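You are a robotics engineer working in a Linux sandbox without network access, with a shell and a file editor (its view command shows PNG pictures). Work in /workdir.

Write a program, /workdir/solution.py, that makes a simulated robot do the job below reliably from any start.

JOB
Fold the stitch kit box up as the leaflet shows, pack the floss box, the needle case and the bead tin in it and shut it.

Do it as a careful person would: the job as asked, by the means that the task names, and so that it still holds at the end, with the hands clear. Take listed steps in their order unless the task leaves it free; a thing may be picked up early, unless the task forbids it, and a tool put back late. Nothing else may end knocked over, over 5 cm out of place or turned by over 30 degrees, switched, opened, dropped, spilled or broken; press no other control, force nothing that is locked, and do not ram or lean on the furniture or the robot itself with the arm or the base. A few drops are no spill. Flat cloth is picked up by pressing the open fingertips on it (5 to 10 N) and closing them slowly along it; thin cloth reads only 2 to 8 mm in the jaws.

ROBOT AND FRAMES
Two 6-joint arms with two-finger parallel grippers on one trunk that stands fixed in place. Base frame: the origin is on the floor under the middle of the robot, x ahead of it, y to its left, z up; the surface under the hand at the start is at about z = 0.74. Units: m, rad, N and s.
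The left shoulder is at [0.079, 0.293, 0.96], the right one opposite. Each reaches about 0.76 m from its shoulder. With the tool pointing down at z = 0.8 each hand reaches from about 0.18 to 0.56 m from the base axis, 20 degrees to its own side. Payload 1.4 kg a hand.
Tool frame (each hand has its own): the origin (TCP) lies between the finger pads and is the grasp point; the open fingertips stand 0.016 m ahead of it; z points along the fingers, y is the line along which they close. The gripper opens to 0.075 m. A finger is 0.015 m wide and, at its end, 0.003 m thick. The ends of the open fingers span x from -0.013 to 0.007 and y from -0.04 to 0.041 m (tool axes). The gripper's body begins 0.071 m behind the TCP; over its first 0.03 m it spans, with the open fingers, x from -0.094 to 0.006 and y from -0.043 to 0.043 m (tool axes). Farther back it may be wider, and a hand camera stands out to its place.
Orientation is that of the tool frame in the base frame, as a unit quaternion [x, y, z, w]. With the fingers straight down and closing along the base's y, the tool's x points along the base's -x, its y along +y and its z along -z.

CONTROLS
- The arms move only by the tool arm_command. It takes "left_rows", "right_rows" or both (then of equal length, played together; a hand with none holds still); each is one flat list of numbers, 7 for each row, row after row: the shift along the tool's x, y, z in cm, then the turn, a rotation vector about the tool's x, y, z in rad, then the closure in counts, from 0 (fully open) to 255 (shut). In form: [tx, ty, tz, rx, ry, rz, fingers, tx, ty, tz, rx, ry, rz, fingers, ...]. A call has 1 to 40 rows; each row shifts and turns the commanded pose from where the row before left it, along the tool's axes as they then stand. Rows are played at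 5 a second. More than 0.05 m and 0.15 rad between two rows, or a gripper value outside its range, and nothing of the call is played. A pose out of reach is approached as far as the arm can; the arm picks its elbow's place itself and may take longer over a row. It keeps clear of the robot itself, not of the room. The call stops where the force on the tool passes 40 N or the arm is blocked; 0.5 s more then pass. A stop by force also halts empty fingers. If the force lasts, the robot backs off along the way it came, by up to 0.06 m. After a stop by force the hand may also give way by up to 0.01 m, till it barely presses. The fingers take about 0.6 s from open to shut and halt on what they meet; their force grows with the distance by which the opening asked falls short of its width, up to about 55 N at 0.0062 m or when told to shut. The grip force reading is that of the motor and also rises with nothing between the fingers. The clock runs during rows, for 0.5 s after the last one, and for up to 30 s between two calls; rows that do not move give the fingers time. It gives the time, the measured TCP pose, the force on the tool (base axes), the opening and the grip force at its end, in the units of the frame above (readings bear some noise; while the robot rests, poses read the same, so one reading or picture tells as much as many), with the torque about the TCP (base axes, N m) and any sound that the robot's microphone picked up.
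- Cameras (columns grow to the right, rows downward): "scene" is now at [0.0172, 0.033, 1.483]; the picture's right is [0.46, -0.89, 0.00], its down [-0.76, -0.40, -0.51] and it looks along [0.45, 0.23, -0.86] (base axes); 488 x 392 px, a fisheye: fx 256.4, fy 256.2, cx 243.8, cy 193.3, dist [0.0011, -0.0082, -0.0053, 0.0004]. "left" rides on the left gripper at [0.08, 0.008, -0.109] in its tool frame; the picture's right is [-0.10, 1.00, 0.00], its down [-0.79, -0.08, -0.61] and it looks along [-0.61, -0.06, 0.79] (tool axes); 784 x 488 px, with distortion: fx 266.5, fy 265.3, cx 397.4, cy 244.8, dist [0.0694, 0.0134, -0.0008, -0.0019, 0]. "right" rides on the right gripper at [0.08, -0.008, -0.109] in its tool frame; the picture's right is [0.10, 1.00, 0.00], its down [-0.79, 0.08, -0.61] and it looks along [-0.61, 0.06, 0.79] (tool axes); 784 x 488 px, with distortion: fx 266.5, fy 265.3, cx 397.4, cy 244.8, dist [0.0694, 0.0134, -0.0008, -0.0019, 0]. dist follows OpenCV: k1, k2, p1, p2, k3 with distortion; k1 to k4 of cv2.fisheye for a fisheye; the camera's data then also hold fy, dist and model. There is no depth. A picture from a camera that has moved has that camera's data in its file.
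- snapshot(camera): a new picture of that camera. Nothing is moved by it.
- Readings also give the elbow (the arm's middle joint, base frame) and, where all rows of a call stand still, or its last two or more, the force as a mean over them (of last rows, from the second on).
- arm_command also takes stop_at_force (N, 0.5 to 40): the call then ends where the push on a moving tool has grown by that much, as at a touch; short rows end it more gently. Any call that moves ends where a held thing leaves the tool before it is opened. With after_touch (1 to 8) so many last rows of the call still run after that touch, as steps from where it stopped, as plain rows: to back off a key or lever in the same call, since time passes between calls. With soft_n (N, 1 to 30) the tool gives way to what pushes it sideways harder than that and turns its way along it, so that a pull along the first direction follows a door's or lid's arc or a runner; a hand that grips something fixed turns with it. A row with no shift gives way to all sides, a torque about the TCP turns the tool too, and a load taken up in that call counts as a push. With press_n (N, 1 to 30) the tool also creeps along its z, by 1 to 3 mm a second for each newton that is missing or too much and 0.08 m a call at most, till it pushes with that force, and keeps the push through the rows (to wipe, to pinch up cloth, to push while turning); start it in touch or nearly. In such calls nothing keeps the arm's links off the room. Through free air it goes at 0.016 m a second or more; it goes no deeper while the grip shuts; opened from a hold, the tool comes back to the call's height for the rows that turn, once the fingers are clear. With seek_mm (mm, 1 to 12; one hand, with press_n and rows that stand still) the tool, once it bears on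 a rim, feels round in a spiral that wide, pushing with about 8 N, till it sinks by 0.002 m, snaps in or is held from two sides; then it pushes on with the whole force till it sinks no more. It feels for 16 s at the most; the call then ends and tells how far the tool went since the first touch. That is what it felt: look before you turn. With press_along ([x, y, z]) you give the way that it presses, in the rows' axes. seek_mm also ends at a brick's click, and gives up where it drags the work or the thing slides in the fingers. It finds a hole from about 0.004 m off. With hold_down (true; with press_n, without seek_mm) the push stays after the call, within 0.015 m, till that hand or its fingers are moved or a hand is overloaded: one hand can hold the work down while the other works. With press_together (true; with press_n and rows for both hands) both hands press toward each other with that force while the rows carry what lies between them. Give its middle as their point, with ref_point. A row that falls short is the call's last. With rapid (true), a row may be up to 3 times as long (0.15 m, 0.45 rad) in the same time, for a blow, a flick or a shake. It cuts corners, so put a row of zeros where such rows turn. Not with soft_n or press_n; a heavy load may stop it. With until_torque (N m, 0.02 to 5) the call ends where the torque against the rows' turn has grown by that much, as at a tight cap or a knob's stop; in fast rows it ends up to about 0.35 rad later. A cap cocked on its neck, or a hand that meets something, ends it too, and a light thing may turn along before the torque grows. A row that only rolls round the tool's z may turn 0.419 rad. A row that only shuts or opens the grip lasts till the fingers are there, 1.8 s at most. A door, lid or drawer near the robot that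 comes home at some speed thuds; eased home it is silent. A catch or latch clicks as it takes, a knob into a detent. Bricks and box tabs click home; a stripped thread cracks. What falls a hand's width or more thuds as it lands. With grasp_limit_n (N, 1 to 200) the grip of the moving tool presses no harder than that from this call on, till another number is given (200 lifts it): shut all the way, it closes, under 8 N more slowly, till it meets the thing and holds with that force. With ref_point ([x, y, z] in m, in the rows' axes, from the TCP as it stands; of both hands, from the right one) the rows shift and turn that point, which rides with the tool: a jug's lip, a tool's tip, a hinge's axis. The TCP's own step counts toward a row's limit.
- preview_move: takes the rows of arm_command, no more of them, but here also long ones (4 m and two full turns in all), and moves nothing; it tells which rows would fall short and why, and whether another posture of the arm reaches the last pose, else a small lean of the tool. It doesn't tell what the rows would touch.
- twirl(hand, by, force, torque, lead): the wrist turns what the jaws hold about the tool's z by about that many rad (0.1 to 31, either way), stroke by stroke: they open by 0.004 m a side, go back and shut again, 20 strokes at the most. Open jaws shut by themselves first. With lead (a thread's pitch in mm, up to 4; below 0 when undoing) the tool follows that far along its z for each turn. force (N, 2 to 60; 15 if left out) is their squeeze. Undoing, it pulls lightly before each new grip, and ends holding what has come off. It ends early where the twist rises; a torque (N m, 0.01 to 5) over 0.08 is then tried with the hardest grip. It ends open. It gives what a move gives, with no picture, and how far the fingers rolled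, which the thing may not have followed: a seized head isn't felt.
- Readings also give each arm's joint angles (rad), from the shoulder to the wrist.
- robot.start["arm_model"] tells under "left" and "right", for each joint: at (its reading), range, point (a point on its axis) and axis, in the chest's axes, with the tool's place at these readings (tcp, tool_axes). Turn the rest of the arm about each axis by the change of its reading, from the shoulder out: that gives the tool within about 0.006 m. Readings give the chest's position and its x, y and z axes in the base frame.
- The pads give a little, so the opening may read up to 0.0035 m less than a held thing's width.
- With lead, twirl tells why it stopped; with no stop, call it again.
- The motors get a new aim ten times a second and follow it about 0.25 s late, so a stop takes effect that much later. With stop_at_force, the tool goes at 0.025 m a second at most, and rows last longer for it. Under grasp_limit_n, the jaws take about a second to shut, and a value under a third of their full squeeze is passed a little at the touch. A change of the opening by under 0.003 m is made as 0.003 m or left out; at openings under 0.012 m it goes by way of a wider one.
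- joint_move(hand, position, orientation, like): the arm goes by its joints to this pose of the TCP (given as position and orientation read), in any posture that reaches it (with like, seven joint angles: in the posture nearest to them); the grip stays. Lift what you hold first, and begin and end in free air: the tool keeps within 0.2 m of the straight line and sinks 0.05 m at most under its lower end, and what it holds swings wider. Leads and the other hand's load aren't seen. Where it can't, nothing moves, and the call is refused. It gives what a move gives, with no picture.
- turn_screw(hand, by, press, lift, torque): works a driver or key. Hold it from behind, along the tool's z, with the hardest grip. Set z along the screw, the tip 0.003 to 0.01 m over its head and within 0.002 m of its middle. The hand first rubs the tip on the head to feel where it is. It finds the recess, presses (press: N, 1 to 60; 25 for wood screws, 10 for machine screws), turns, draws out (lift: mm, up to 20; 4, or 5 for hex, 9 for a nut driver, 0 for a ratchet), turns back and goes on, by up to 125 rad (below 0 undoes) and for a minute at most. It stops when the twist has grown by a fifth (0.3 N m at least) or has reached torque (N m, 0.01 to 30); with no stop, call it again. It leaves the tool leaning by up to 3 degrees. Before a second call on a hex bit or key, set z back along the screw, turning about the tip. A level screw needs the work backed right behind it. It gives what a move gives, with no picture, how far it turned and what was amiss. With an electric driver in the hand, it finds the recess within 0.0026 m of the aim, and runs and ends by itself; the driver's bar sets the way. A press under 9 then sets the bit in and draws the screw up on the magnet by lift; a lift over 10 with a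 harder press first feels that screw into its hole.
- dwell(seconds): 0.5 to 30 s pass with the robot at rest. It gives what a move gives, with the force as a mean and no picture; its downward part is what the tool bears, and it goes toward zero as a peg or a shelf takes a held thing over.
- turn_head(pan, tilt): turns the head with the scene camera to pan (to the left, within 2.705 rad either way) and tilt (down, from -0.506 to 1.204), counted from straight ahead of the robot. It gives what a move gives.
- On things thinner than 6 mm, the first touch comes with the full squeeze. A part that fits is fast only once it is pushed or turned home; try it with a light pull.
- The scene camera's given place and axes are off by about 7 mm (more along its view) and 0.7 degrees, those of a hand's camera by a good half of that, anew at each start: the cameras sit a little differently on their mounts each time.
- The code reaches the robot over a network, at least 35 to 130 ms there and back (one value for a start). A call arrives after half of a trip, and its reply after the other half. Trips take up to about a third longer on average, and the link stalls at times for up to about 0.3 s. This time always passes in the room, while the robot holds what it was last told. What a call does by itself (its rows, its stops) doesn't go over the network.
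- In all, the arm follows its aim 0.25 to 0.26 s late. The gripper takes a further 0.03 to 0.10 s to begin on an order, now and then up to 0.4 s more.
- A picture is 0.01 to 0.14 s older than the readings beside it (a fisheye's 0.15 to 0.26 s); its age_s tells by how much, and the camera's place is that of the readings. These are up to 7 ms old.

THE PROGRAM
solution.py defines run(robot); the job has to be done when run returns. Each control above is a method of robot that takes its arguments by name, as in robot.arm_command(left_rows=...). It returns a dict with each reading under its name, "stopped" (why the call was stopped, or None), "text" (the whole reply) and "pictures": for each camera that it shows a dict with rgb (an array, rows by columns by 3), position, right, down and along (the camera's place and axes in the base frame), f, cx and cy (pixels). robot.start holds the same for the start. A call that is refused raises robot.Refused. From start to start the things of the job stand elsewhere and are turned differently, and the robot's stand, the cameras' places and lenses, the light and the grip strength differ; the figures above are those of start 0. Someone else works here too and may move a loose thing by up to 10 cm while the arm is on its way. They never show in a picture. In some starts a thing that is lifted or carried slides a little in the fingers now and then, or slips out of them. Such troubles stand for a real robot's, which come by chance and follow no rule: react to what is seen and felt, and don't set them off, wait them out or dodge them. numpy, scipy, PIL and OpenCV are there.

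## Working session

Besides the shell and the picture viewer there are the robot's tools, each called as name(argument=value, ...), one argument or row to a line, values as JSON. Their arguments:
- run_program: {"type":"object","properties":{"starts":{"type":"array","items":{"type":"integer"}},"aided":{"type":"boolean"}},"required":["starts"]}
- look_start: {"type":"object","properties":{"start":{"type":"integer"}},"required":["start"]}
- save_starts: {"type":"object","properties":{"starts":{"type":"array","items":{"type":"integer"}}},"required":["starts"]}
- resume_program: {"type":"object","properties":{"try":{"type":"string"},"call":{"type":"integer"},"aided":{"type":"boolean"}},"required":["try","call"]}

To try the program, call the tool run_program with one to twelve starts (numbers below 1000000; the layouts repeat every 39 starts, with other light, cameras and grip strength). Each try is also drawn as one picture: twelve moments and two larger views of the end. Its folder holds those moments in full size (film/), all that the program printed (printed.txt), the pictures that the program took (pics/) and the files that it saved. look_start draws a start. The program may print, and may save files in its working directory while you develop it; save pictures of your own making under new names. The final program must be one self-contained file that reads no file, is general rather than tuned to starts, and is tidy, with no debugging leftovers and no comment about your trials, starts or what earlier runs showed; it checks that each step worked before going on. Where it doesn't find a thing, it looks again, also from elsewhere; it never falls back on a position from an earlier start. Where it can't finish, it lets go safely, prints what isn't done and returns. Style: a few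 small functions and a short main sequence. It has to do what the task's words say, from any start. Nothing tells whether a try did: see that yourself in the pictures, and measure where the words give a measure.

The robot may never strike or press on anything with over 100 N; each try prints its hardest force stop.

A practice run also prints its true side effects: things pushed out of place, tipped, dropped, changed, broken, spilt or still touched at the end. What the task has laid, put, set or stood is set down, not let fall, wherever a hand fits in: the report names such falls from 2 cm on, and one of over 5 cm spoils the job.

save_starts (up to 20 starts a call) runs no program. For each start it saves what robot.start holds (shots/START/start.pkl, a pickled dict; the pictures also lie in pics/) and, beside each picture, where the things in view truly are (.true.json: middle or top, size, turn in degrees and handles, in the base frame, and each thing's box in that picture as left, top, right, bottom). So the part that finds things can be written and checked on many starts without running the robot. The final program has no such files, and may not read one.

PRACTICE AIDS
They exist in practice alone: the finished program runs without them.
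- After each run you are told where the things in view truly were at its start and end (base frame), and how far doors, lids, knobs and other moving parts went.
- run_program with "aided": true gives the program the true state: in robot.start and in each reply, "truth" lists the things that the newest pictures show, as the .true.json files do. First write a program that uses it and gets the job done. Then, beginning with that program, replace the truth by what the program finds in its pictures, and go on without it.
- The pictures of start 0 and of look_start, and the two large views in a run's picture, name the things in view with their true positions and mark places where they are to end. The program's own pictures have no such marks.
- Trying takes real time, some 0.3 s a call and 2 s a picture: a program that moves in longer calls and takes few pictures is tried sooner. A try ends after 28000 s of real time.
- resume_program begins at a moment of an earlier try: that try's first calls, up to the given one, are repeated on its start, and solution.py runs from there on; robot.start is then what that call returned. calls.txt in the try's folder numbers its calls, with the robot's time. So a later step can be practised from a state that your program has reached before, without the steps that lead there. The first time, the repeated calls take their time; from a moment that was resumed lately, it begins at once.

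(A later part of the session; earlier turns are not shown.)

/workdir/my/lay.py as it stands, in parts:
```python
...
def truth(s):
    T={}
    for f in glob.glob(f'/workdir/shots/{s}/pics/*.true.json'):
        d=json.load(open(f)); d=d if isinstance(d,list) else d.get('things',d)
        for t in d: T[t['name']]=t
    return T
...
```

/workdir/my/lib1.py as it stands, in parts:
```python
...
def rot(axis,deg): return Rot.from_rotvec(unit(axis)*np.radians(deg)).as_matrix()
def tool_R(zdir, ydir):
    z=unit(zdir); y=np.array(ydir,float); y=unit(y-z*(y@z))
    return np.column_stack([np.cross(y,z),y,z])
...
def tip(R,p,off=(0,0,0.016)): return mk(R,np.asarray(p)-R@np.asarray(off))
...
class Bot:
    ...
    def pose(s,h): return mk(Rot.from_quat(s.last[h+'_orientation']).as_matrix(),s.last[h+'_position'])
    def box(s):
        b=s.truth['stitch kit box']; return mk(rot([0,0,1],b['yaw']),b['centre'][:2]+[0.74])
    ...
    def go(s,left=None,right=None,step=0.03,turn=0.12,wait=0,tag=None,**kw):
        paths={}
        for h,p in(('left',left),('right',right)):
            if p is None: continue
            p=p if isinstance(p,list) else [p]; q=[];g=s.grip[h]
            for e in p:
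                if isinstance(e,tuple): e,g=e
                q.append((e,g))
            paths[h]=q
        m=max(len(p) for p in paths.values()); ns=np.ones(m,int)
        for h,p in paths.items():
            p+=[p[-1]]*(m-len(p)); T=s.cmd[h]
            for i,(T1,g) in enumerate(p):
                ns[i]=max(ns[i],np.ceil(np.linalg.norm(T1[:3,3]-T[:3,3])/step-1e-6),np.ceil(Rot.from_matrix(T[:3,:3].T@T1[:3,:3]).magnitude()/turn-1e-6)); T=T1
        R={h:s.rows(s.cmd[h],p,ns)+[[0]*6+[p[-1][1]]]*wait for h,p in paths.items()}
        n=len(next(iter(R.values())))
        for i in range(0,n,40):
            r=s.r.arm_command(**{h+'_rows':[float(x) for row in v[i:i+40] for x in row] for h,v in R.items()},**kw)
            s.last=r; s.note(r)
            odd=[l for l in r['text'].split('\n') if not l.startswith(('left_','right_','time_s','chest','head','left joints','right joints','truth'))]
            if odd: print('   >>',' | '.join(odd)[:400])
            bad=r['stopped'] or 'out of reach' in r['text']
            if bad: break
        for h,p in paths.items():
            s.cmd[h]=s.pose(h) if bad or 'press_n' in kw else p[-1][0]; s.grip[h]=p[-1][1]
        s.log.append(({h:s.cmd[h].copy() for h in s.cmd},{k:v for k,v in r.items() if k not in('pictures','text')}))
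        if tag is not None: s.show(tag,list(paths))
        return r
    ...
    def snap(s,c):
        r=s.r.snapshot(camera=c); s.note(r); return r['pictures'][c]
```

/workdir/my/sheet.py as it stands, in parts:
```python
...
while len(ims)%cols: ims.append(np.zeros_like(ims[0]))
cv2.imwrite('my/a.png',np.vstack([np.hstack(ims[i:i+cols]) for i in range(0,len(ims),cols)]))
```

```bash
cd /workdir; cut -c1-200 runs/007_start4/printed.txt | head -40; echo; cut -c1-200 runs/008_start4/printed.txt | head -40
```

```text
above      t=4 l:tip[456.8  78.   63.6] e[-0.2 -0.4 -3.6] F[ 1.8 -1.5 -0.6] w0 r:tip[281.1 -81.3 150.7] e[ 2.6  2.  -0.7] F[-2.  -1.8  1.1] w75 | box [436.  48.   1.] -1 t0
hold       t=7 l:tip[440.3  81.2  -0.4] e[ -3.7   5.8 -34. ] F[-7.3  5.7 14. ] w0 | box [438.  43.   1.] -1 t0
alpha 10
down       t=12 r:tip[329.8  16.1   9.2] e[ 0.1 -1.5 -4.5] F[0.7 1.3 4.6] w75 | box [439.  42.   1.] -1 t0
[ 291.4   16.2  742.4 1000. ]
in         t=14 r:tip[342.2  13.    7.3] e[14.   1.  -0.7] F[-5.3 -5.2  4.1] w75 | box [440.  42.   1.] -1 t0
[ 303.5   12.9  742.2 1000. ]
a10        t=16 r:tip[343.3  12.2   9.4] e[12.9  1.8  5.6] F[-1.8 -1.7  0.6] w75 | box [441.  41.   1.] 0 t0 LS1
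a20        t=17 r:tip[353.5  12.   18.3] e[4.6 2.  4.8] F[-0.2 -0.1 -0.9] w75 | box [441.  41.   1.] 0 t0
a30        t=18 r:tip[356.8  15.2  25.6] e[ 3.9 -1.2  5.1] F[-2.1 -3.8  0.3] w75 | box [441.  41.   1.] 0 t0
a45        t=19 r:tip[361.4  13.8  35.3] e[4.7 0.1 5.4] F[-1.   0.5 -1.2] w75 | box [441.  41.   1.] 0 t0
back       t=20 r:tip[316.2  13.4  35.8] e[0.6 1.3 0.9] F[ 3.3  3.4 -0.6] w75 | box [441.  41.   1.] 0 t0
alpha 30
down       t=23 r:tip[327.3  12.8  21.6] e[ 0.5 -1.7 -4.1] F[-0.1  1.2  3. ] w75 | box [441.  41.   1.] 0 t0
[ 293.5   12.9  742.2 1000. ]
in         t=25 r:tip[344.7  12.2  21.2] e[ 9.8 -1.2 -1.8] F[-4.  -2.3  3.1] w75 | box [447.  39.   1.] 1 t0
[ 310.5   11.8  742.5 1000. ]
a10        t=27 r:tip[345.1  11.9  21.7] e[ 9.4 -0.9  6. ] F[-3.4 -0.6 -0.3] w75 | box [447.  39.   1.] 1 t0
a20        t=28 r:tip[351.8  11.8  30.9] e[ 4.3 -0.8  4.9] F[ 0.9 -0.1 -0.8] w75 | box [447.  39.   1.] 1 t0 LS1
a30        t=29 r:tip[355.   11.5  37.8] e[ 3.6 -0.4  5.7] F[ 0.4 -0.4 -1.2] w75 | box [447.  39.   1.] 1 t0 LS1
a45        t=30 r:tip[361.5  11.3  48.6] e[ 2.6 -0.3  4.8] F[ 0.1  0.2 -0.8] w75 | box [447.  39.   1.] 1 t0 LS1
back       t=32 r:tip[315.1  11.6  47.7] e[-0.4 -0.6  1.8] F[1.1 2.2 1.9] w75 | box [447.  39.   1.] 1 t0 LS1
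alpha 50
down       t=34 r:tip[325.7   8.4  32.3] e[-0.1 -2.  -4.4] F[-2.6  3.7  2.6] w75 | box [447.  39.   1.] 1 t0 LS1
[ 300.6    8.4  742.5 1000. ]
in         t=36 r:tip[345.7   7.7  32.2] e[ 6.8 -0.7 -2.4] F[-4.1 -2.   3.7] w75 | box [455.  37.   1.] 4 t0 LS1
[ 320.3    6.8  742.6 1000. ]
a10        t=38 r:tip[346.8   5.7  32.4] e[5.7 1.1 5.6] F[-3.6  0.4 -1. ] w75 | box [456.  37.   1.] 4 t0 LS1
a20        t=39 r:tip[352.3   6.4  41.2] e[1.7 0.5 5. ] F[-0.4 -0.1 -0.5] w75 | box [456.  37.   1.] 4 t0
a30        t=40 r:tip[355.9   6.5  50.2] e[0.7 0.5 3.6] F[ 0.2  2.4 -3.7] w75 | box [456.  37.   1.] 4 t0
a45        t=41 r:tip[360.    6.1  60.1] e[2.  1.  3.6] F[ 0.8 -0.3 -1.8] w75 | box [456.  37.   1.] 4 t0
back       t=43 r:tip[313.7   6.7  57.4] e[-1.1 -0.5  2.4] F[ 1.1  3.  -2.7] w75 | box [456.  37.   1.] 4 t0
alpha 65
   >> right hand out of reach, approached as far as the arm can: row 1 (row 1: the arm would meet the robot's body; short by 0.007 m and 0.0 rad)
down       t=45 r:tip[325.7  -2.5  75.6] e[0. 0. 0.] F[0.3 0.8 0.6] w75 | box [456.  37.   1.] 4 t0
[ 308.9   -2.2  780.4 1000. ]
   >> right hand out of reach, approached as far as the arm can: row 1 (row 1: the arm would meet the robot's body; short by 0.003 m and 0.0 rad)
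in         t=46 r:tip[325.7  -2.5  75.5] e[0. 0. 0.] F[0.1 0.3 1.2] w75 | box [456.  37.   1.] 4 t0
[ 308.9   -2.2  780.3 1000. ]
   >> right hand out of reach, approached as far as the arm can: row 1 (row 1: the arm would meet the robot's body; short by 0.004 m and 0.0 rad)

above      t=4 l:tip[456.8  78.   63.6] e[-0.2 -0.4 -3.6] F[ 1.8 -1.5 -0.6] w0 r:tip[281.1 -81.3 150.7] e[ 2.6  2.  -0.7] F[-2.  -1.8  1.1] w75 | box [436.  48.   1.] -1 t0
hold       t=8 l:tip[448.5  48.9  -1.1] e[-17.   11.6 -52.6] F[-0.7  5.7 15.6] w0 | box [439.  41.   1.] -1 t0
alpha 12 -1 22 0.03
down       t=14 r:tip[333.8  45.2  11.1] e[ 0.4 -1.6 -4.9] F[-1.5 -1.8  2.7] w75 | box [439.  41.   1.] -1 t0
[ 295.6   45.3  742.9 1000. ]
in         t=16 r:tip[342.9  42.4   8.3] e[20.2  0.5 -1.3] F[-5.7 -2.6  0.8] w75 | box [440.  40.   1.] 0 t0
[ 304.3   42.1  742.7 1000. ]
up         t=17 r:tip[357.   38.1  23. ] e[6.6 4.7 7.1] F[-0.9 -0.5 -3.4] w75 | box [441.  39.   1.] 0 t0
back       t=18 r:tip[316.9  43.9  36.1] e[ 0.1 -0.2  2. ] F[ 2.7  5.2 -0.8] w75 | box [441.  39.   1.] 0 t0
alpha 25 -1 22 0.03
down       t=21 r:tip[332.5  39.9  19.1] e[ 0.8 -0.8 -4.6] F[-0.4 -1.7  2.6] w75 | box [441.  39.   1.] 0 t0
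[ 297.2   40.   742.7 1000. ]
in         t=23 r:tip[341.9  39.7  17. ] e[20.6 -0.7 -1.9] F[-7.  -3.2  4.8] w75 | box [442.  39.   1.] 0 t0
[ 305.6   39.1  742.7 1000. ]
up         t=24 r:tip[355.6  35.3  30. ] e[7.3 3.5 8.3] F[ 0.1 -0.3 -1.6] w75 | box [443.  38.   1.] 0 t0
back       t=25 r:tip[316.7  37.6  43.5] e[-0.5  1.4  2.9] F[ 3.9  6.3 -1.9] w75 | box [443.  38.   1.] 0 t0
alpha 12 -15 32 0.03
down       t=28 r:tip[338.2  38.8  11.1] e[ 0.  -0.8 -4.9] F[-1.2 -2.1  4.3] w75 | box [443.  38.   1.] 0 t0
[ 300.1   38.8  742.7 1000. ]
in         t=31 r:tip[346.4  38.2   6.3] e[ 30.3  -0.4 -13.4] F[-7.5 -3.1  8.1] w75 | box [443.  38.   1.] 0 t0
[ 307.6   37.8  741.8 1000. ]
up         t=32 r:tip[361.6  33.5  18.9] e[15.6  4.2 11.1] F[ 2.8  3.3 -2.5] w75 | box [444.  38.   1.] 0 t0 LS1
back       t=33 r:tip[321.3  37.9  36.2] e[-0.3 -0.   1.9] F[ 1.6  4.1 -0.8] w75 | box [444.  37.   1.] 0 t0 LS1
alpha 5 -1 22 0.03
down       t=36 r:tip[340.5  37.2   6.4] e[-0.5 -0.2 -5. ] F[-1.1  0.2  2.7] w75 | box [444.  37.   1.] 0 t0 LS1
[ 301.7   37.3  742.7 1000. ]
   >> right hand out of reach, approached as far as the arm can: row 7 (row 7: the arm would meet the other arm; short by 0.004 m and 0.0 rad)
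in         t=38 r:tip[346.5  36.6   4.7] e[0. 0. 0.] F[-4.  -2.4  1.2] w75 | box [444.  37.   1.] 0 t0 LS1
[ 307.6   36.7  743.  1000. ]
   >> right hand out of reach, approached as far as the arm can: row 1 (row 1: the arm would meet the other arm; short by 0.015 m and 0.017 rad)
up         t=39 r:tip[346.6  36.6   4.7] e[0. 0. 0.] F[-4.  -1.5  2.4] w75 | box [444.  37.   1.] 0 t0 LS1
back       t=40 r:tip[335.7  37.2  28.3] e[-12.3  -0.1   5.1] F[ 2.3  3.4 -0.2] w75 | box [444.  37.   1.] 0 t0 LS1
alpha 12 -1 22 0.003
down       t=43 r:tip[349.6  39.3  14.6] e[-9.9 -2.1 -8.3] F[-3.6 -3.8  4.4] w75 | box [444.  37.   1.] 0 t0
[ 311.8   39.3  745.1 1000. ]
in         t=45 r:tip[368.5  38.4  13.2] e[ 0.5 -1.2 -6.1] F[-5.7 -2.5  3.3] w75 | box [444.  37.   1.] 0 t0
[ 330.4   38.1  745.3 1000. ]
up         t=47 r:tip[378.   37.7  23.3] e[-8.5 -0.5  6.9] F[ 0.3  0.5 -1.9] w75 | box [444.  37.   1.] 0 t0
back       t=48 r:tip[335.3  36.6  31.5] e[-12.7   0.5   6.8] F[ 3.4  4.6 -1. ] w75 | box [444.  37.   1.] 0 t0
```

```bash
cd /workdir; cat my/lib1.py > solution.py; cat >> solution.py <<'E'
def run(robot):
    b=Bot(robot); W=lambda u,v,z: (b.box()@[u/1000,v/1000,z/1000,1])[:3]
    D=tool_R([0,0,-1],[0,1,0])
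    robot.turn_head(pan=0.0,tilt=1.15); b.snap('scene')
    H=tool_R([0,-0.3,-1],[1,0,0])
    if H[1,0]<0: H=tool_R([0,-0.3,-1],[-1,0,0])
    print(H)
    b.go(left=(tip(H,W(0,105,50)),0),tag='above')
    b.go(left=tip(H,W(0,105,-30)),step=0.01,tag='hold')
    iw=lambda: b.truth['stitch kit box inner wall']['handles'][0][2]*1000-741
    X=np.array([1,0,0])
    cases=[('A',0),('A',15),('A',30),('A',45),('B',-15),('B',0),('B',25),('B',50),('C',0),('C',25),('C',50)]
    for kind,be in cases:
        B=b.box(); V=lambda u,v,z: (B@[u/1000,v/1000,z/1000,1])[:3]
        if kind=='A': R0=D; o=(0,-0.025,0.016); g=85
        if kind=='B': R0=tool_R([0,0,-1],[1,0,0]); o=(0,0,0.016); g=140
        if kind=='C': R0=tool_R([0,0,-1],[-1,0,0]); o=(0,0,0.016); g=140
        R=B[:3,:3]@rot(X,be)@R0
        print(kind,be,'tool x',R[:,0].round(2))
        b.go(right=(tip(R,V(0,-190,30),o),g))
        b.go(right=tip(R,V(0,-190,-6),o),step=0.01)
        b.go(right=tip(R,V(0,-158,-5),o),step=0.008,tag='in')
        hs=[]
        for z in (0,4,8,12,16,22,28,36):
            b.go(right=tip(R,V(0,-158,z),o),step=0.004); T=b.pose('right'); p=np.linalg.inv(B)@T@[*o,1]
            hs.append(f"{iw():.0f}({p[1]*1000:.0f},{p[2]*1000:.0f})")
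        print('   ',' '.join(hs))
        b.go(right=tip(R,V(0,-200,36),o),tag='back')
E
```

```text
(no output)
```

run_program(
  starts=[2],
  aided=true,
)

```text
start 2: the program ran to its end; ended at 166 s after 136 calls; force stops 11, the hardest at 48 N; side effects: none; picture: runs/012_start2/film.png
truly, at the start (base frame, m): stitch kit box middle [0.344, 0.082, 0.741], turned 1.0 degrees; floss box middle [0.55, -0.066, 0.75], turned 106.0 degrees; stitch kit box inside top [0.344, 0.084, 0.743], turned 1.0 degrees; needle case middle [0.501, -0.22, 0.748], turned -105.0 degrees; bead tin middle [0.312, -0.303, 0.749], turned 79.0 degrees; stitch kit box inner wall middle [0.346, -0.068, 0.741], turned to 0.0 degrees (shut 90.0, open 0.0); stitch kit box wall top middle [0.346, -0.041, 0.741], turned to -0.0 degrees (shut 90.0, open 0.0); stitch kit box left side middle [0.233, 0.081, 0.741], turned to -0.0 degrees (shut 90.0, open 0.0); stitch kit box front wall middle [0.345, -0.014, 0.741], turned to -0.0 degrees (shut 90.0, open 0.0); stitch kit box left back ear middle [0.232, 0.176, 0.741], turned to 0.0 degrees (shut 90.0, open 0.0); stitch kit box left front ear middle [0.235, -0.017, 0.741], turned to -0.0 degrees (shut 90.0, open 0.0); stitch kit box back wall middle [0.343, 0.178, 0.741], turned to -0.0 degrees (shut 90.0, open 0.0); stitch kit box right front ear middle [0.456, -0.014, 0.741], turned to -0.0 degrees (shut 90.0, open 0.0); stitch kit box left lid wing middle [0.241, 0.27, 0.741], turned to 0.0 degrees (shut 90.0, open 0.0); stitch kit box right side middle [0.455, 0.084, 0.741], turned to 0.0 degrees (shut 90.0, open 0.0); stitch kit box lid middle [0.341, 0.268, 0.741], turned to -0.0 degrees (shut 90.0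, open 0.0)
truly, at the end (base frame, m): stitch kit box middle [0.344, 0.09, 0.741], turned 0.0 degrees; floss box middle [0.55, -0.066, 0.75], turned 106.0 degrees; stitch kit box inside top [0.344, 0.092, 0.743], turned 0.0 degrees; needle case middle [0.501, -0.22, 0.748], turned -105.0 degrees; bead tin middle [0.312, -0.303, 0.749], turned 79.0 degrees; stitch kit box back wall middle [0.344, 0.186, 0.741], turned to 0.0 degrees (shut 90.0, open 0.0); stitch kit box inner wall middle [0.345, -0.06, 0.742], turned to 0.1 degrees (shut 90.0, open 0.0); stitch kit box lid middle [0.344, 0.277, 0.741], turned to 0.0 degrees (shut 90.0, open 0.0); stitch kit box wall top middle [0.345, -0.033, 0.742], turned to -0.1 degrees (shut 90.0, open 0.0); stitch kit box right back ear middle [0.455, 0.186, 0.742], turned to 0.1 degrees (shut 90.0, open 0.0); stitch kit box left back ear middle [0.234, 0.185, 0.742], turned to 0.1 degrees (shut 90.0, open 0.0); stitch kit box front wall middle [0.344, -0.006, 0.742], turned to 0.0 degrees (shut 90.0, open 0.0); stitch kit box right lid wing middle [0.444, 0.28, 0.742], turned to 0.1 degrees (shut 90.0, open 0.0); stitch kit box left lid wing middle [0.244, 0.279, 0.742], turned to 0.0 degrees (shut 90.0, open 0.0); stitch kit box right side middle [0.455, 0.09, 0.742], turned to 0.0 degrees (shut 90.0, open 0.0); stitch kit box left side middle [0.234, 0.09, 0.741], turned to 0.0 degrees (shut 90.0, open 0.0)
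truly, parts that move: stitch kit box inner wall turns from 90 (shut) to 0 (open) degrees: 0 at the start, 0 to 0.3 on the way, 0.1 at the end; stitch kit box wall top turns from 90 (shut) to 0 (open) degrees: -0 at the start, -0.2 to -0 on the way, -0.1 at the end; stitch kit box left side turns from 90 (shut) to 0 (open) degrees: -0 at the start, -0 to -0 on the way, 0 at the end; stitch kit box front wall turns from 90 (shut) to 0 (open) degrees: -0 at the start, -0.1 to 0.1 on the way, 0 at the end; stitch kit box left back ear turns from 90 (shut) to 0 (open) degrees: 0 at the start, 0 to 0.1 on the way, 0.1 at the end; stitch kit box left front ear turns from 90 (shut) to 0 (open) degrees: -0 at the start, -0 to -0 on the way, 0 at the end; stitch kit box back wall turns from 90 (shut) to 0 (open) degrees: -0 at the start, -0.1 to -0 on the way, 0 at the end; stitch kit box right front ear turns from 90 (shut) to 0 (open) degrees: -0 at the start, -0 to -0 on the way, -0 at the end
 48 N
   >> stops so far: 8, the hardest at 48 N
    1(-177,4) 1(-174,4) 1(-164,5) 1(-162,9) 1(-160,14) 1(-160,21) 1(-161,25) 1(-162,32)
   >> stops so far: 8, the hardest at 48 N
back       t=137 r:tip[ 343.1 -112.9   33.9] e[1.8 0.7 2.1] F[ 4.1  3.6 -2. ] w34 | box [345.  89.   2.] 0 t0
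C 25 tool x [ 0.  -0.9 -0.4]
   >> stops so far: 8, the hardest at 48 N
   >> stops so far: 8, the hardest at 48 N
   >> stops so far: 8, the hardest at 48 N
in         t=142 r:tip[343.4 -94.7   6.4] e[  1.7  24.5 -11.9] F[-3.4 -8.  14.1] w34 | box [345.  89.   2.] 0 t0
   >> stops so far: 8, the hardest at 48 N
   >> stops so far: 8, the hardest at 48 N
   >> stops so far: 8, the hardest at 48 N
   >> stops so far: 8, the hardest at 48 N
   >> stops so far: 8, the hardest at 48 N
   >> stops so far: 8, the hardest at 48 N
   >> stops so far: 8, the hardest at 48 N
   >> stops so far: 8, the hardest at 48 N
    1(-183,7) 1(-164,8) 1(-161,10) 1(-161,10) 1(-161,13) 1(-161,19) 1(-160,25) 1(-160,33)
   >> stops so far: 8, the hardest at 48 N
back       t=150 r:tip[ 343.6 -107.3   33.6] e[ 1.3 -3.8  2.4] F[ 2.5  0.1 -0.8] w34 | box [345.  89.   2.] 0 t0
C 50 tool x [ 0.  -0.6 -0.8]
   >> stops so far: 8, the hardest at 48 N
   >> stops so far: 8, the hardest at 48 N
   >> stops so far: 9, the hardest at 48 N | stopped in row 5 (right hand): the force on the tool passed its limit at 40 N (the readings are from after the stop); the commanded pose is now the measured one
in         t=155 r:tip[351.1 -90.8  10.5] e[0. 0. 0.] F[ 1.5 -0.1  0.4] w34 | box [345.  89.   2.] 0 t0
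   >> stops so far: 10, the hardest at 48 N | stopped in row 7 (right hand): the force on the tool passed its limit at 40 N (the readings are from after the stop); the commanded pose is now the measured one
   >> stops so far: 11, the hardest at 48 N | stopped in row 4 (right hand): the force on the tool passed its limit at 40 N (the readings are from after the stop); the commanded pose is now the measured one
   >> stops so far: 11, the hardest at 48 N
   >> stops so far: 11, the hardest at 48 N
   >> stops so far: 11, the hardest at 48 N
   >> stops so far: 11, the hardest at 48 N
   >> stops so far: 11, the hardest at 48 N
   >> stops so far: 11, the hardest at 48 N
    1(-173,11) 1(-167,11) 1(-162,11) 0(-159,12) 0(-158,15) 0(-158,20) 0(-159,24) 0(-159,32)
   >> stops so far: 11, the hardest at 48 N
back       t=166 r:tip[ 344.6 -109.7   33.4] e[ 0.4 -1.4  2.5] F[ 0.  1. -1.] w34 | box [344.  90.   1.] 0 t0
```

```bash
cd /workdir; grep -v 'stops so far: [0-9]*, the hardest at [0-9]* N$' runs/012_start2/printed.txt | cut -c1-220
```

```text
[[ 0.   1.   0. ]
 [ 1.   0.  -0.3]
 [-0.3  0.  -1. ]]
above      t=5 l:tip[342.1 186.3  51.2] e[ 0.2  0.8 -1.2] F[-0.1 -1.7  1.6] w75 | box [344.  82.   1.] 1 t0
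hold       t=7 l:tip[341.3 188.   -0.3] e[  0.9  -0.8 -29.8] F[-11.9   3.   30.9] w75 | box [344.  82.   2.] 1 t0 LID1
A 0 tool x [-1. -0.  0.]
in         t=12 r:tip[346.3 -62.4   3.1] e[-0.1 10.9 -8.1] F[-3.1 -4.2  3.2] w50 | box [344.  82.   2.] 1 t0 LID1
    1(-163,4) 1(-163,4) 1(-162,5) 1(-161,9) 1(-160,13) 1(-160,18) 1(-160,25) 1(-160,33)
back       t=20 r:tip[345.4 -93.3  32.7] e[1.6 0.1 3.3] F[ 3.8  2.8 -0.5] w50 | box [344.  82.   2.] 1 t0 LID1
A 15 tool x [-1. -0.  0.]
in         t=25 r:tip[347.1 -63.3   5.6] e[-0.7 10.8 -4.3] F[-1.8 -4.7  4.8] w50 | box [344.  82.   2.] 1 t0 LID1
    1(-162,2) 1(-161,3) 1(-161,4) 1(-161,8) 1(-162,13) 1(-162,19) 1(-161,24) 1(-161,32)
back       t=33 r:tip[345.6 -93.   40. ] e[ 1.3 -0.9  2.4] F[ 0.9  1.7 -1.2] w50 | box [345.  82.   2.] 1 t0 LID1
A 30 tool x [-1. -0.  0.]
in         t=37 r:tip[352.2 -64.7  13. ] e[-4.5 10.1 -5.6] F[-0.9 -5.3  5.2] w50 | box [345.  82.   2.] 1 t0 LID1
    1(-162,1) 1(-162,2) 0(-162,3) 1(-160,8) 1(-160,12) 1(-160,17) 1(-161,24) 1(-160,32)
back       t=46 r:tip[350.9 -96.3  47.1] e[-2.7 -0.   1.4] F[1.3 1.1 0.4] w50 | box [345.  82.   2.] 1 t0 LID1
A 45 tool x [-1. -0.  0.]
   >> stops so far: 1, the hardest at 40 N | stopped in row 5 (right hand): the force on the tool passed its limit at 40 N (the readings are from after the stop); the commanded pose is now the measured one
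in         t=50 r:tip[352.8 -76.2  18.4] e[0. 0. 0.] F[ 3.  -0.8 -1.1] w50 | box [345.  82.   2.] 1 t0
    0(-163,1) 1(-162,1) 1(-162,4) 1(-161,8) 1(-161,11) 1(-161,17) 1(-161,23) 1(-160,31)
back       t=59 r:tip[348.3 -99.1  50.4] e[-0.1 -1.3  3.2] F[-1.7 -0.5 -0.5] w50 | box [344.  84.   2.] 0 t0
B -15 tool x [ 0.   1.  -0.3]
in         t=65 r:tip[ 346.3 -109.4   27.8] e[0. 0. 0.] F[-0.5 -1.4 -0.5] w34 | box [344.  84.   2.] 0 t0
    1(-194,24) 1(-192,23) 1(-191,22) 1(-190,21) 1(-190,20) 1(-190,20) 1(-189,21) 1(-189,22)
back       t=73 r:tip[ 352.3 -105.4   22.3] e[0. 0. 0.] F[ 0.7  1.1 -0.7] w34 | box [344.  84.   2.] 0 t0
B 0 tool x [0. 1. 0.]
in         t=76 r:tip[ 345.1 -105.7    3.1] e[0. 0. 0.] F[-4.6 -5.7 12.6] w34 | box [344.  84.   2.] 0 t0
    1(-189,3) 1(-189,3) 1(-189,3) 1(-189,3) 1(-179,4) 1(-177,4) 1(-170,6) 1(-169,7)
back       t=86 r:tip[ 344.9 -112.7   34.3] e[-0.9 -3.2  1.7] F[ 3.3  1.  -0.8] w34 | box [344.  84.   2.] 0 t0
B 25 tool x [0.  0.9 0.4]
   >> stops so far: 2, the hardest at 40 N | stopped in row 5 (right hand): the force on the tool passed its limit at 40 N (the readings are from after the stop); the commanded pose is now the measured one
in         t=90 r:tip[350.  -96.1   6.3] e[0. 0. 0.] F[ 0.1 -1.2 -0.5] w34 | box [344.  84.   2.] 0 t0
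    1(-159,7) 0(-158,7) 0(-158,8) 1(-158,10) 1(-157,14) 1(-157,19) 1(-157,25) 1(-158,32)
back       t=100 r:tip[ 343.7 -111.6   33.4] e[ 0.3 -4.5  2.6] F[ 2.   0.8 -1.2] w34 | box [345.  88.   1.] 0 t0
B 50 tool x [0.  0.6 0.8]
   >> stops so far: 3, the hardest at 42 N | stopped in row 4 (right hand): the force on the tool passed its limit at 42 N (the readings are from after the stop); the commanded pose is now the measured one
   >> stops so far: 4, the hardest at 48 N | stopped in row 7 (right hand): the force on the tool passed its limit at 48 N (the readings are from after the stop); the commanded pose is now the measured one
in         t=105 r:tip[348.1 -95.5  41.2] e[0. 0. 0.] F[ 1.5 -0.9  1.1] w34 | box [345.  88.   2.] 0 t0
   >> stops so far: 5, the hardest at 48 N | stopped in row 11 (right hand): the force on the tool passed its limit at 41 N (the readings are from after the stop); the commanded pose is now the measured one
   >> stops so far: 6, the hardest at 48 N | stopped in row 11 (right hand): the force on the tool passed its limit at 41 N (the readings are from after the stop); the commanded pose is now the measured one
   >> stops so far: 7, the hardest at 48 N | stopped in row 1 (right hand): the force on the tool passed its limit at 40 N (the readings are from after the stop); the commanded pose is now the measured one
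   >> stops so far: 8, the hardest at 48 N | stopped in row 2 (right hand): the force on the tool passed its limit at 40 N (the readings are from after the stop); the commanded pose is now the measured one
    1(-181,42) 0(-177,39) 1(-171,32) 1(-170,32) 1(-170,33) 1(-166,31) 1(-161,32) 1(-158,33)
back       t=120 r:tip[ 339.3 -110.4   34.4] e[ 5.5 -1.7  1.6] F[-1.   1.5  0.1] w34 | box [345.  88.   1.] 0 t0
C 0 tool x [ 0. -1.  0.]
in         t=129 r:tip[342.  -91.4   3.5] e[ 2.9 20.1 -8.4] F[-2.6 -5.3  4.7] w34 | box [345.  88.   1.] 0 t0
    1(-177,4) 1(-174,4) 1(-164,5) 1(-162,9) 1(-160,14) 1(-160,21) 1(-161,25) 1(-162,32)
back       t=137 r:tip[ 343.1 -112.9   33.9] e[1.8 0.7 2.1] F[ 4.1  3.6 -2. ] w34 | box [345.  89.   2.] 0 t0
C 25 tool x [ 0.  -0.9 -0.4]
in         t=142 r:tip[343.4 -94.7   6.4] e[  1.7  24.5 -11.9] F[-3.4 -8.  14.1] w34 | box [345.  89.   2.] 0 t0
    1(-183,7) 1(-164,8) 1(-161,10) 1(-161,10) 1(-161,13) 1(-161,19) 1(-160,25) 1(-160,33)
back       t=150 r:tip[ 343.6 -107.3   33.6] e[ 1.3 -3.8  2.4] F[ 2.5  0.1 -0.8] w34 | box [345.  89.   2.] 0 t0
C 50 tool x [ 0.  -0.6 -0.8]
   >> stops so far: 9, the hardest at 48 N | stopped in row 5 (right hand): the force on the tool passed its limit at 40 N (the readings are from after the stop); the commanded pose is now the measured one
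in         t=155 r:tip[351.1 -90.8  10.5] e[0. 0. 0.] F[ 1.5 -0.1  0.4] w34 | box [345.  89.   2.] 0 t0
   >> stops so far: 10, the hardest at 48 N | stopped in row 7 (right hand): the force on the tool passed its limit at 40 N (the readings are from after the stop); the commanded pose is now the measured one
   >> stops so far: 11, the hardest at 48 N | stopped in row 4 (right hand): the force on the tool passed its limit at 40 N (the readings are from after the stop); the commanded pose is now the measured one
    1(-173,11) 1(-167,11) 1(-162,11) 0(-159,12) 0(-158,15) 0(-158,20) 0(-159,24) 0(-159,32)
back       t=166 r:tip[ 344.6 -109.7   33.4] e[ 0.4 -1.4  2.5] F[ 0.  1. -1.] w34 | box [344.  90.   1.] 0 t0
```

```bash
cd /workdir; sed -i "s/'left joints','right joints','truth'))\]/'left joints','right joints','truth','stops so far'))]/" my/lib1.py; cat my/lib1.py > solution.py; cat >> solution.py <<'E'
def run(robot):
    b=Bot(robot); W=lambda u,v,z: (b.box()@[u/1000,v/1000,z/1000,1])[:3]
    D=tool_R([0,0,-1],[0,1,0])
    robot.turn_head(pan=0.0,tilt=1.15); b.snap('scene')
    H=tool_R([0,-0.3,-1],[-1,0,0])
    b.go(left=(tip(H,W(0,125,50)),0),tag='above')
    b.go(left=tip(H,W(0,125,-15)),step=0.01,tag='hold')
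    iw=lambda: b.truth['stitch kit box inner wall']['handles'][0][2]*1000-741
    X=np.array([1,0,0])
    for be in (0,25):
        B=b.box(); V=lambda u,v,z: (B@[u/1000,v/1000,z/1000,1])[:3]
        o=(0,-0.025,0.016); g=85
        R=B[:3,:3]@rot(X,be)@D
        b.go(right=(tip(R,V(0,-195,30),o),g))
        b.go(right=tip(R,V(0,-195,-5),o),step=0.01)
        b.snap('right')
        for i,(v,z) in enumerate([(v,-5) for v in range(-191,-150,4)]+[(-155,z) for z in (0,3,6,9,12,16,20)]):
            r=b.go(right=tip(R,V(0,v,z),o),step=0.004); T=b.pose('right'); p=np.linalg.inv(B)@T@[*o,1]
            zz=B[:3,:3].T@T[:3,2]
            print(be,v,z,f"tip {p[1]*1000:.1f} {p[2]*1000:.1f} tilt {np.degrees(np.arctan2(zz[1],-zz[2])):.1f} F {r['right_ft_force']} w {r['right_grip_width']} box {b.truth['stitch kit box']['centre']} iw {iw():.0f} {b.truth['stitch kit box front wall']['now']}")
            if (v,z) in((-175,-5),(-167,-5),(-155,-5),(-155,3),(-155,9)): b.snap('right')
        b.go(right=tip(R,V(0,-200,36),o),tag='back')
E
```

```text
(no output)
```

run_program(
  starts=[2],
  aided=true,
)

```text
start 2: the program ran to its end; ended at 47 s after 58 calls; force stops 0; side effects: hw box lid is still touched; picture: runs/013_start2/film.png
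truly, at the start (base frame, m): stitch kit box middle [0.344, 0.082, 0.741], turned 1.0 degrees; floss box middle [0.55, -0.066, 0.75], turned 106.0 degrees; stitch kit box inside top [0.344, 0.084, 0.743], turned 1.0 degrees; needle case middle [0.501, -0.22, 0.748], turned -105.0 degrees; bead tin middle [0.312, -0.303, 0.749], turned 79.0 degrees; stitch kit box inner wall middle [0.346, -0.068, 0.741], turned to 0.0 degrees (shut 90.0, open 0.0); stitch kit box wall top middle [0.346, -0.041, 0.741], turned to -0.0 degrees (shut 90.0, open 0.0); stitch kit box left side middle [0.233, 0.081, 0.741], turned to -0.0 degrees (shut 90.0, open 0.0); stitch kit box front wall middle [0.345, -0.014, 0.741], turned to -0.0 degrees (shut 90.0, open 0.0); stitch kit box left back ear middle [0.232, 0.176, 0.741], turned to 0.0 degrees (shut 90.0, open 0.0); stitch kit box left front ear middle [0.235, -0.017, 0.741], turned to -0.0 degrees (shut 90.0, open 0.0); stitch kit box back wall middle [0.343, 0.178, 0.741], turned to -0.0 degrees (shut 90.0, open 0.0); stitch kit box right front ear middle [0.456, -0.014, 0.741], turned to -0.0 degrees (shut 90.0, open 0.0); stitch kit box left lid wing middle [0.241, 0.27, 0.741], turned to 0.0 degrees (shut 90.0, open 0.0); stitch kit box right side middle [0.455, 0.084, 0.741], turned to 0.0 degrees (shut 90.0, open 0.0); stitch kit box lid middle [0.341, 0.268, 0.741], turned to -0.0 degrees (shut 90.0, open 0.0)
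truly, at the end (base frame, m): stitch kit box middle [0.348, 0.076, 0.742], turned 1.0 degrees; floss box middle [0.55, -0.066, 0.75], turned 106.0 degrees; stitch kit box inside top [0.348, 0.078, 0.743], turned 1.0 degrees; needle case middle [0.501, -0.22, 0.748], turned -105.0 degrees; bead tin middle [0.312, -0.303, 0.749], turned 79.0 degrees; stitch kit box back wall middle [0.347, 0.172, 0.741], turned to -0.1 degrees (shut 90.0, open 0.0); stitch kit box lid middle [0.346, 0.263, 0.741], turned to 0.1 degrees (shut 90.0, open 0.0); stitch kit box inner wall middle [0.35, -0.074, 0.742], turned to 0.1 degrees (shut 90.0, open 0.0); stitch kit box wall top middle [0.35, -0.047, 0.742], turned to -0.0 degrees (shut 90.0, open 0.0); stitch kit box front wall middle [0.349, -0.019, 0.742], turned to -0.0 degrees (shut 90.0, open 0.0); stitch kit box left back ear middle [0.237, 0.17, 0.742], turned to 0.0 degrees (shut 90.0, open 0.0); stitch kit box left lid wing middle [0.246, 0.264, 0.742], turned to 0.2 degrees (shut 90.0, open 0.0); stitch kit box right lid wing middle [0.446, 0.267, 0.742], turned to 0.2 degrees (shut 90.0, open 0.0); stitch kit box right back ear middle [0.457, 0.173, 0.742], turned to 0.0 degrees (shut 90.0, open 0.0); stitch kit box lid flap middle [0.345, 0.349, 0.742], turned to -0.0 degrees (shut 90.0, open 0.0); stitch kit box right front ear middle [0.46, -0.02, 0.742], turned to 0.0 degrees (shut 90.0, open 0.0)
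truly, parts that move: stitch kit box inner wall turns from 90 (shut) to 0 (open) degrees: 0 at the start, 0 to 0.1 on the way, 0.1 at the end; stitch kit box wall top turns from 90 (shut) to 0 (open) degrees: -0 at the start, -0 to -0 on the way, -0 at the end; stitch kit box left side turns from 90 (shut) to 0 (open) degrees: -0 at the start, -0 to -0 on the way, 0 at the end; stitch kit box front wall turns from 90 (shut) to 0 (open) degrees: -0 at the start, -0 to -0 on the way, -0 at the end; stitch kit box left back ear turns from 90 (shut) to 0 (open) degrees: 0 at the start, 0 to 0 on the way, 0 at the end; stitch kit box left front ear turns from 90 (shut) to 0 (open) degrees: -0 at the start, -0 to -0 on the way, 0 at the end; stitch kit box back wall turns from 90 (shut) to 0 (open) degrees: -0 at the start, -0.1 to -0 on the way, -0.1 at the end; stitch kit box right front ear turns from 90 (shut) to 0 (open) degrees: -0 at the start, -0 to -0 on the way, 0 at the end
77, 0.742] iw 1 -0.0
0 -155 6 tip -165.4 5.3 tilt -2.3 F [1.5, -0.1, 0.9] w 0.05 box [0.348, 0.077, 0.742] iw 1 -0.0
0 -155 9 tip -161.5 7.7 tilt -1.3 F [1.7, 0.0, 0.1] w 0.05 box [0.348, 0.077, 0.742] iw 1 -0.0
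0 -155 12 tip -157.9 10.2 tilt -0.8 F [1.5, 1.2, -1.2] w 0.05 box [0.348, 0.077, 0.742] iw 1 -0.0
0 -155 16 tip -157.5 13.5 tilt -0.6 F [3.2, 0.7, -3.1] w 0.05 box [0.348, 0.077, 0.742] iw 1 -0.0
0 -155 20 tip -158.3 17.8 tilt -0.6 F [1.0, -0.2, -1.2] w 0.05 box [0.348, 0.077, 0.742] iw 1 -0.0
back       t=27 r:tip[348.9 -99.1  35.4] e[2.2 0.9 0.6] F[ 3.6  3.4 -0.5] w50 | box [348.  77.   2.] 1 t0
25 -191 -5 tip -192.7 0.4 tilt 25.1 F [-2.3, -1.5, 3.3] w 0.05 box [0.348, 0.077, 0.742] iw 1 -0.0
25 -187 -5 tip -192.3 0.2 tilt 24.7 F [-2.2, -5.3, 5.1] w 0.05 box [0.348, 0.077, 0.742] iw 1 -0.0
25 -183 -5 tip -189.9 0.2 tilt 24.2 F [-2.1, -4.5, 4.8] w 0.05 box [0.348, 0.077, 0.742] iw 1 -0.0
25 -179 -5 tip -186.1 0.3 tilt 23.9 F [-2.6, -6.5, 6.2] w 0.05 box [0.348, 0.077, 0.742] iw 1 -0.0
25 -175 -5 tip -183.4 0.5 tilt 23.6 F [-2.3, -4.0, 4.6] w 0.05 box [0.348, 0.077, 0.742] iw 1 -0.0
25 -171 -5 tip -180.0 0.7 tilt 23.6 F [-1.7, -4.3, 4.2] w 0.05 box [0.348, 0.077, 0.742] iw 1 -0.0
25 -167 -5 tip -175.8 0.4 tilt 23.5 F [-4.0, -5.3, 6.8] w 0.05 box [0.348, 0.077, 0.742] iw 1 -0.0
25 -163 -5 tip -171.3 0.8 tilt 23.5 F [-1.4, -4.0, 5.1] w 0.05 box [0.348, 0.077, 0.742] iw 1 -0.0
25 -159 -5 tip -167.2 0.9 tilt 23.5 F [-1.1, -2.6, 4.8] w 0.05 box [0.348, 0.077, 0.742] iw 1 -0.0
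25 -155 -5 tip -162.3 0.9 tilt 23.5 F [-1.4, -3.0, 4.7] w 0.05 box [0.348, 0.077, 0.742] iw 1 -0.0
25 -151 -5 tip -161.5 0.8 tilt 23.5 F [-1.6, -4.8, 6.3] w 0.05 box [0.348, 0.077, 0.742] iw 1 -0.0
25 -155 0 tip -162.2 1.2 tilt 23.6 F [2.6, 0.0, 0.9] w 0.05 box [0.348, 0.077, 0.742] iw 1 -0.0
25 -155 3 tip -162.4 1.6 tilt 23.6 F [4.5, 0.6, -1.2] w 0.05 box [0.348, 0.077, 0.742] iw 1 -0.0
25 -155 6 tip -162.1 2.3 tilt 23.7 F [2.0, 0.0, -0.1] w 0.05 box [0.348, 0.077, 0.742] iw 1 -0.0
25 -155 9 tip -158.8 6.4 tilt 24.1 F [1.0, -0.3, -3.1] w 0.05 box [0.348, 0.076, 0.742] iw 1 -0.0
25 -155 12 tip -158.5 8.8 tilt 24.2 F [0.7, -0.6, -1.4] w 0.05 box [0.348, 0.076, 0.742] iw 1 -0.0
25 -155 16 tip -157.3 11.6 tilt 24.4 F [-0.2, -1.0, -1.1] w 0.05 box [0.348, 0.076, 0.742] iw 1 -0.0
25 -155 20 tip -158.0 15.3 tilt 24.2 F [-0.1, -0.6, -0.6] w 0.05 box [0.348, 0.076, 0.742] iw 1 -0.0
back       t=47 r:tip[351.1 -99.1  46. ] e[ 0.  -1.3  0.6] F[ 3.1  1.4 -1.3] w50 | box [348.  76.   2.] 1 t0
```

```bash
cd /workdir; head -18 runs/013_start2/printed.txt | cut -c1-160; python3 - <<'E'
import cv2,glob,numpy as np
fs=[f for f in sorted(glob.glob('runs/013_start2/pics/*right.png')) if '000_' not in f]
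ims=[]
for f in fs:
    im=cv2.imread(f); c=im[170:260,290:380]; c=cv2.resize(cv2.rotate(c,cv2.ROTATE_180),None,fx=3.3,fy=3.3,interpolation=cv2.INTER_CUBIC); c=cv2.convertScaleAbs(c,alpha=1.4); cv2.putText(c,f[-13:-10],(5,18),0,0.6,(0,255,255),2); ims.append(c)
g=np.vstack([np.hstack(ims[:6]),np.hstack(ims[6:12])])
full=cv2.rotate(cv2.imread(fs[3]),cv2.ROTATE_180); pad=np.zeros((488,g.shape[1],3),np.uint8); pad[:,:784]=full; pad[:,800:1584]=cv2.rotate(cv2.imread(fs[9]),cv2.ROTATE_180)
cv2.imwrite('my/a.png',np.vstack([g,pad]))
E
```

```text
above      t=5 l:tip[342.  207.5  49.9] e[-0.2 -0.4  0.1] F[-0.5 -1.5  1.7] w75 | box [344.  82.   1.] 1 t0
hold       t=7 l:tip[345.5 202.5   4.3] e[ -3.5   3.8 -19.1] F[-5.1  2.6 15.4] w75 | box [348.  77.   2.] 1 t0
0 -191 -5 tip -192.1 1.9 tilt 0.3 F [-0.2, -2.5, 3.2] w 0.05 box [0.348, 0.077, 0.742] iw 0 -0.0
0 -187 -5 tip -190.6 2.6 tilt -0.3 F [-1.9, -3.2, 2.1] w 0.05 box [0.348, 0.077, 0.742] iw 0 -0.0
0 -183 -5 tip -188.6 2.8 tilt -0.5 F [-1.5, -3.0, 2.8] w 0.05 box [0.348, 0.077, 0.742] iw 0 -0.0
0 -179 -5 tip -184.8 2.9 tilt -0.7 F [-1.3, -2.8, 3.5] w 0.05 box [0.348, 0.077, 0.742] iw 0 -0.0
0 -175 -5 tip -181.3 3.3 tilt -0.8 F [-2.4, -3.7, 2.8] w 0.05 box [0.348, 0.077, 0.742] iw 0 -0.0
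0 -171 -5 tip -177.7 3.4 tilt -0.9 F [-0.8, -2.7, 2.9] w 0.05 box [0.348, 0.077, 0.742] iw 0 -0.0
0 -167 -5 tip -174.5 3.6 tilt -1.1 F [-1.7, -2.8, 2.8] w 0.05 box [0.348, 0.077, 0.742] iw 1 -0.0
0 -163 -5 tip -171.1 3.6 tilt -1.3 F [-1.6, -2.9, 3.4] w 0.05 box [0.348, 0.077, 0.742] iw 1 -0.0
0 -159 -5 tip -167.1 3.8 tilt -1.4 F [-1.6, -2.2, 4.0] w 0.05 box [0.348, 0.077, 0.742] iw 1 -0.0
0 -155 -5 tip -165.2 3.6 tilt -1.6 F [-2.1, -4.7, 3.7] w 0.05 box [0.348, 0.077, 0.742] iw 1 -0.0
0 -151 -5 tip -164.8 4.0 tilt -2.3 F [-3.8, -6.4, 3.8] w 0.0496 box [0.348, 0.077, 0.742] iw 1 -0.0
0 -155 0 tip -165.2 4.8 tilt -2.3 F [1.8, -2.4, 1.8] w 0.05 box [0.348, 0.077, 0.742] iw 1 -0.0
0 -155 3 tip -165.4 5.2 tilt -2.3 F [2.6, 0.7, -0.3] w 0.05 box [0.348, 0.077, 0.742] iw 1 -0.0
0 -155 6 tip -165.4 5.3 tilt -2.3 F [1.5, -0.1, 0.9] w 0.05 box [0.348, 0.077, 0.742] iw 1 -0.0
0 -155 9 tip -161.5 7.7 tilt -1.3 F [1.7, 0.0, 0.1] w 0.05 box [0.348, 0.077, 0.742] iw 1 -0.0
0 -155 12 tip -157.9 10.2 tilt -0.8 F [1.5, 1.2, -1.2] w 0.05 box [0.348, 0.077, 0.742] iw 1 -0.0
```

View /workdir/my/a.png

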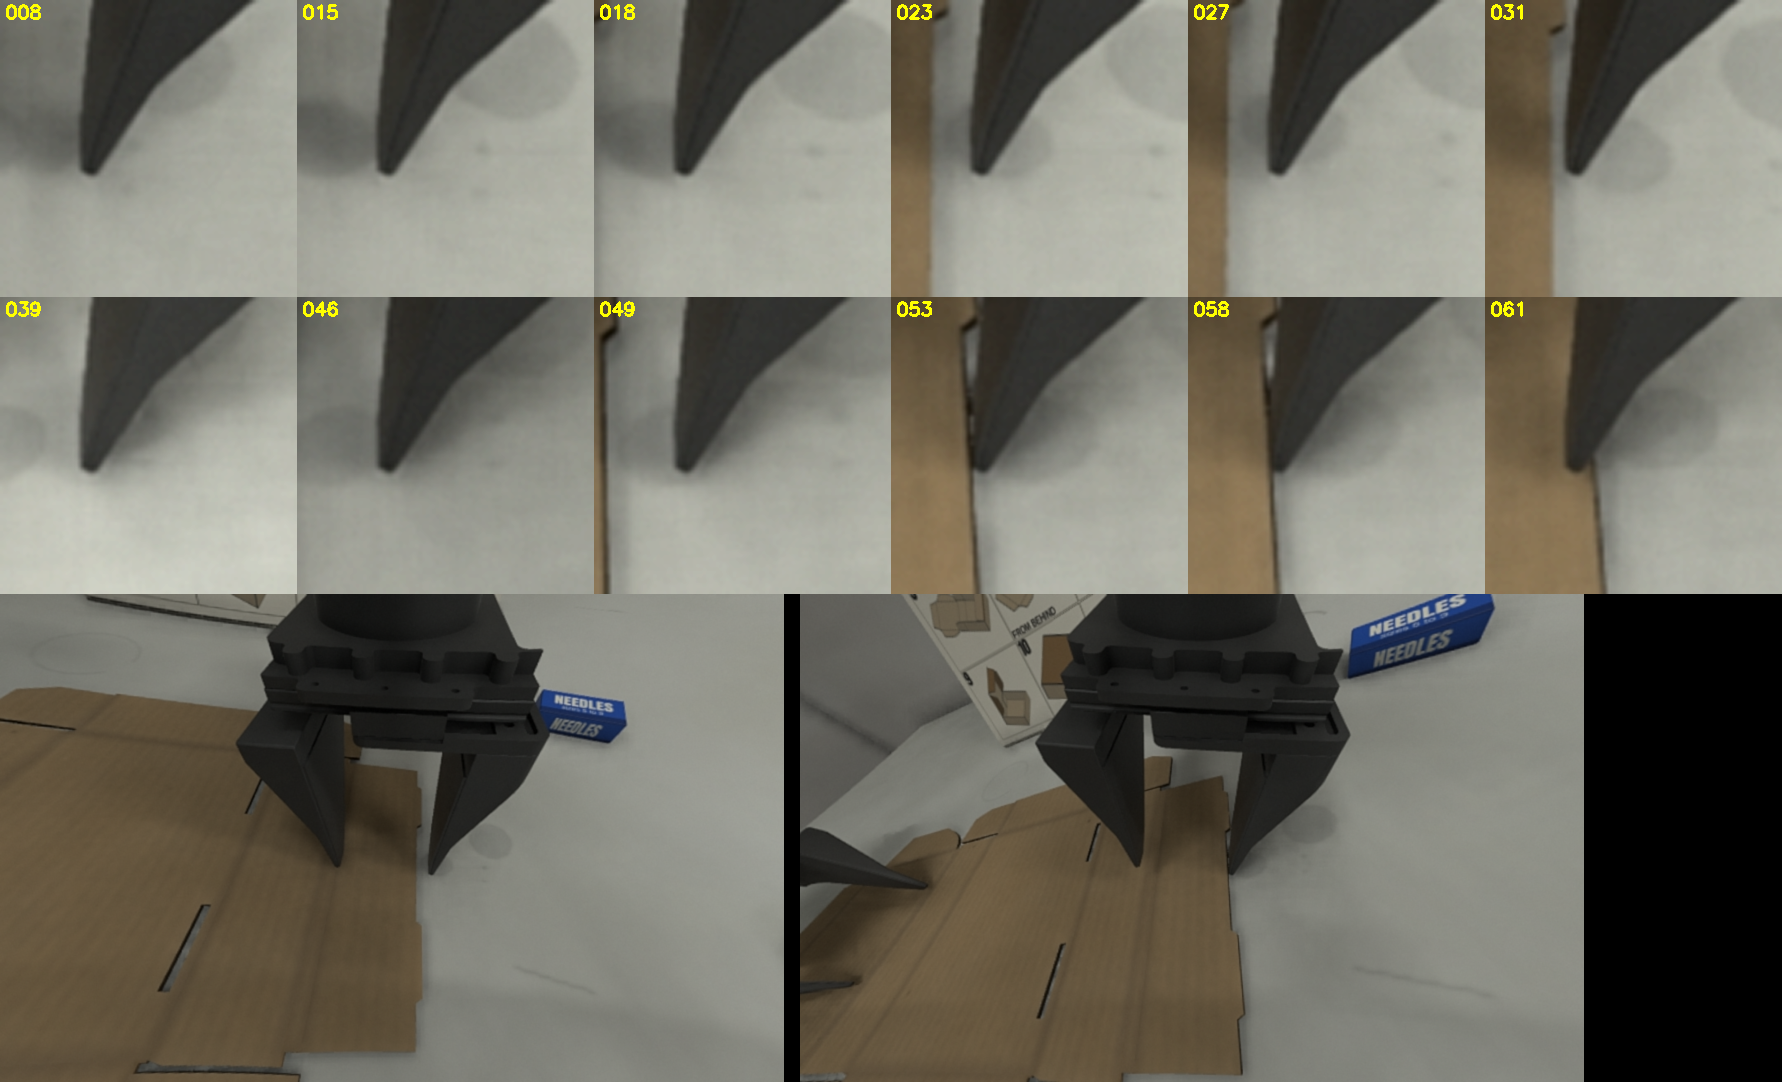

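```bash
cd /workdir; cat my/lib1.py > solution.py; cat >> solution.py <<'E'
def run(robot):
    b=Bot(robot); W=lambda u,v,z: (b.box()@[u/1000,v/1000,z/1000,1])[:3]
    D=tool_R([0,0,-1],[0,1,0])
    robot.turn_head(pan=0.0,tilt=1.15); b.snap('scene')
    H=tool_R([0,-0.3,-1],[-1,0,0])
    b.go(left=(tip(H,W(0,145,50)),0),tag='above')
    b.go(left=tip(H,W(0,145,-18)),step=0.01,tag='hold')
    iw=lambda: b.truth['stitch kit box inner wall']['handles'][0][2]*1000-741
    X=np.array([1,0,0])
    for be,vv in ((10,-150),(10,-140),(25,-150),(25,-140),(40,-145)):
        B=b.box(); V=lambda u,v,z: (B@[u/1000,v/1000,z/1000,1])[:3]
        o=(0,-0.025,0.016); g=85
        R=B[:3,:3]@rot(X,be)@D
        b.go(right=(tip(R,V(0,-180,30),o),g))
        b.go(right=tip(R,V(0,-180,-4),o),step=0.01)
        print('case',be,vv)
        for i,(v,z) in enumerate([(vv,z) for z in (-4,2,5,8,11,14,18,24,32)]):
            r=b.go(right=tip(R,V(0,v,z),o),step=0.004); T=b.pose('right'); p=np.linalg.inv(B)@T@[*o,1]
            zz=B[:3,:3].T@T[:3,2]
            print(z,f"tip {p[1]*1000:.1f} {p[2]*1000:.1f} tilt {np.degrees(np.arctan2(zz[1],-zz[2])):.1f} F {r['right_ft_force']} w {r['right_grip_width']} box {b.truth['stitch kit box']['centre']} iw {iw():.0f} {b.truth['stitch kit box front wall']['now']}")
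            if z in(-4,11): b.snap('right')
        b.go(right=tip(R,V(0,-200,36),o),tag='back')
E
```

```text
(no output)
```

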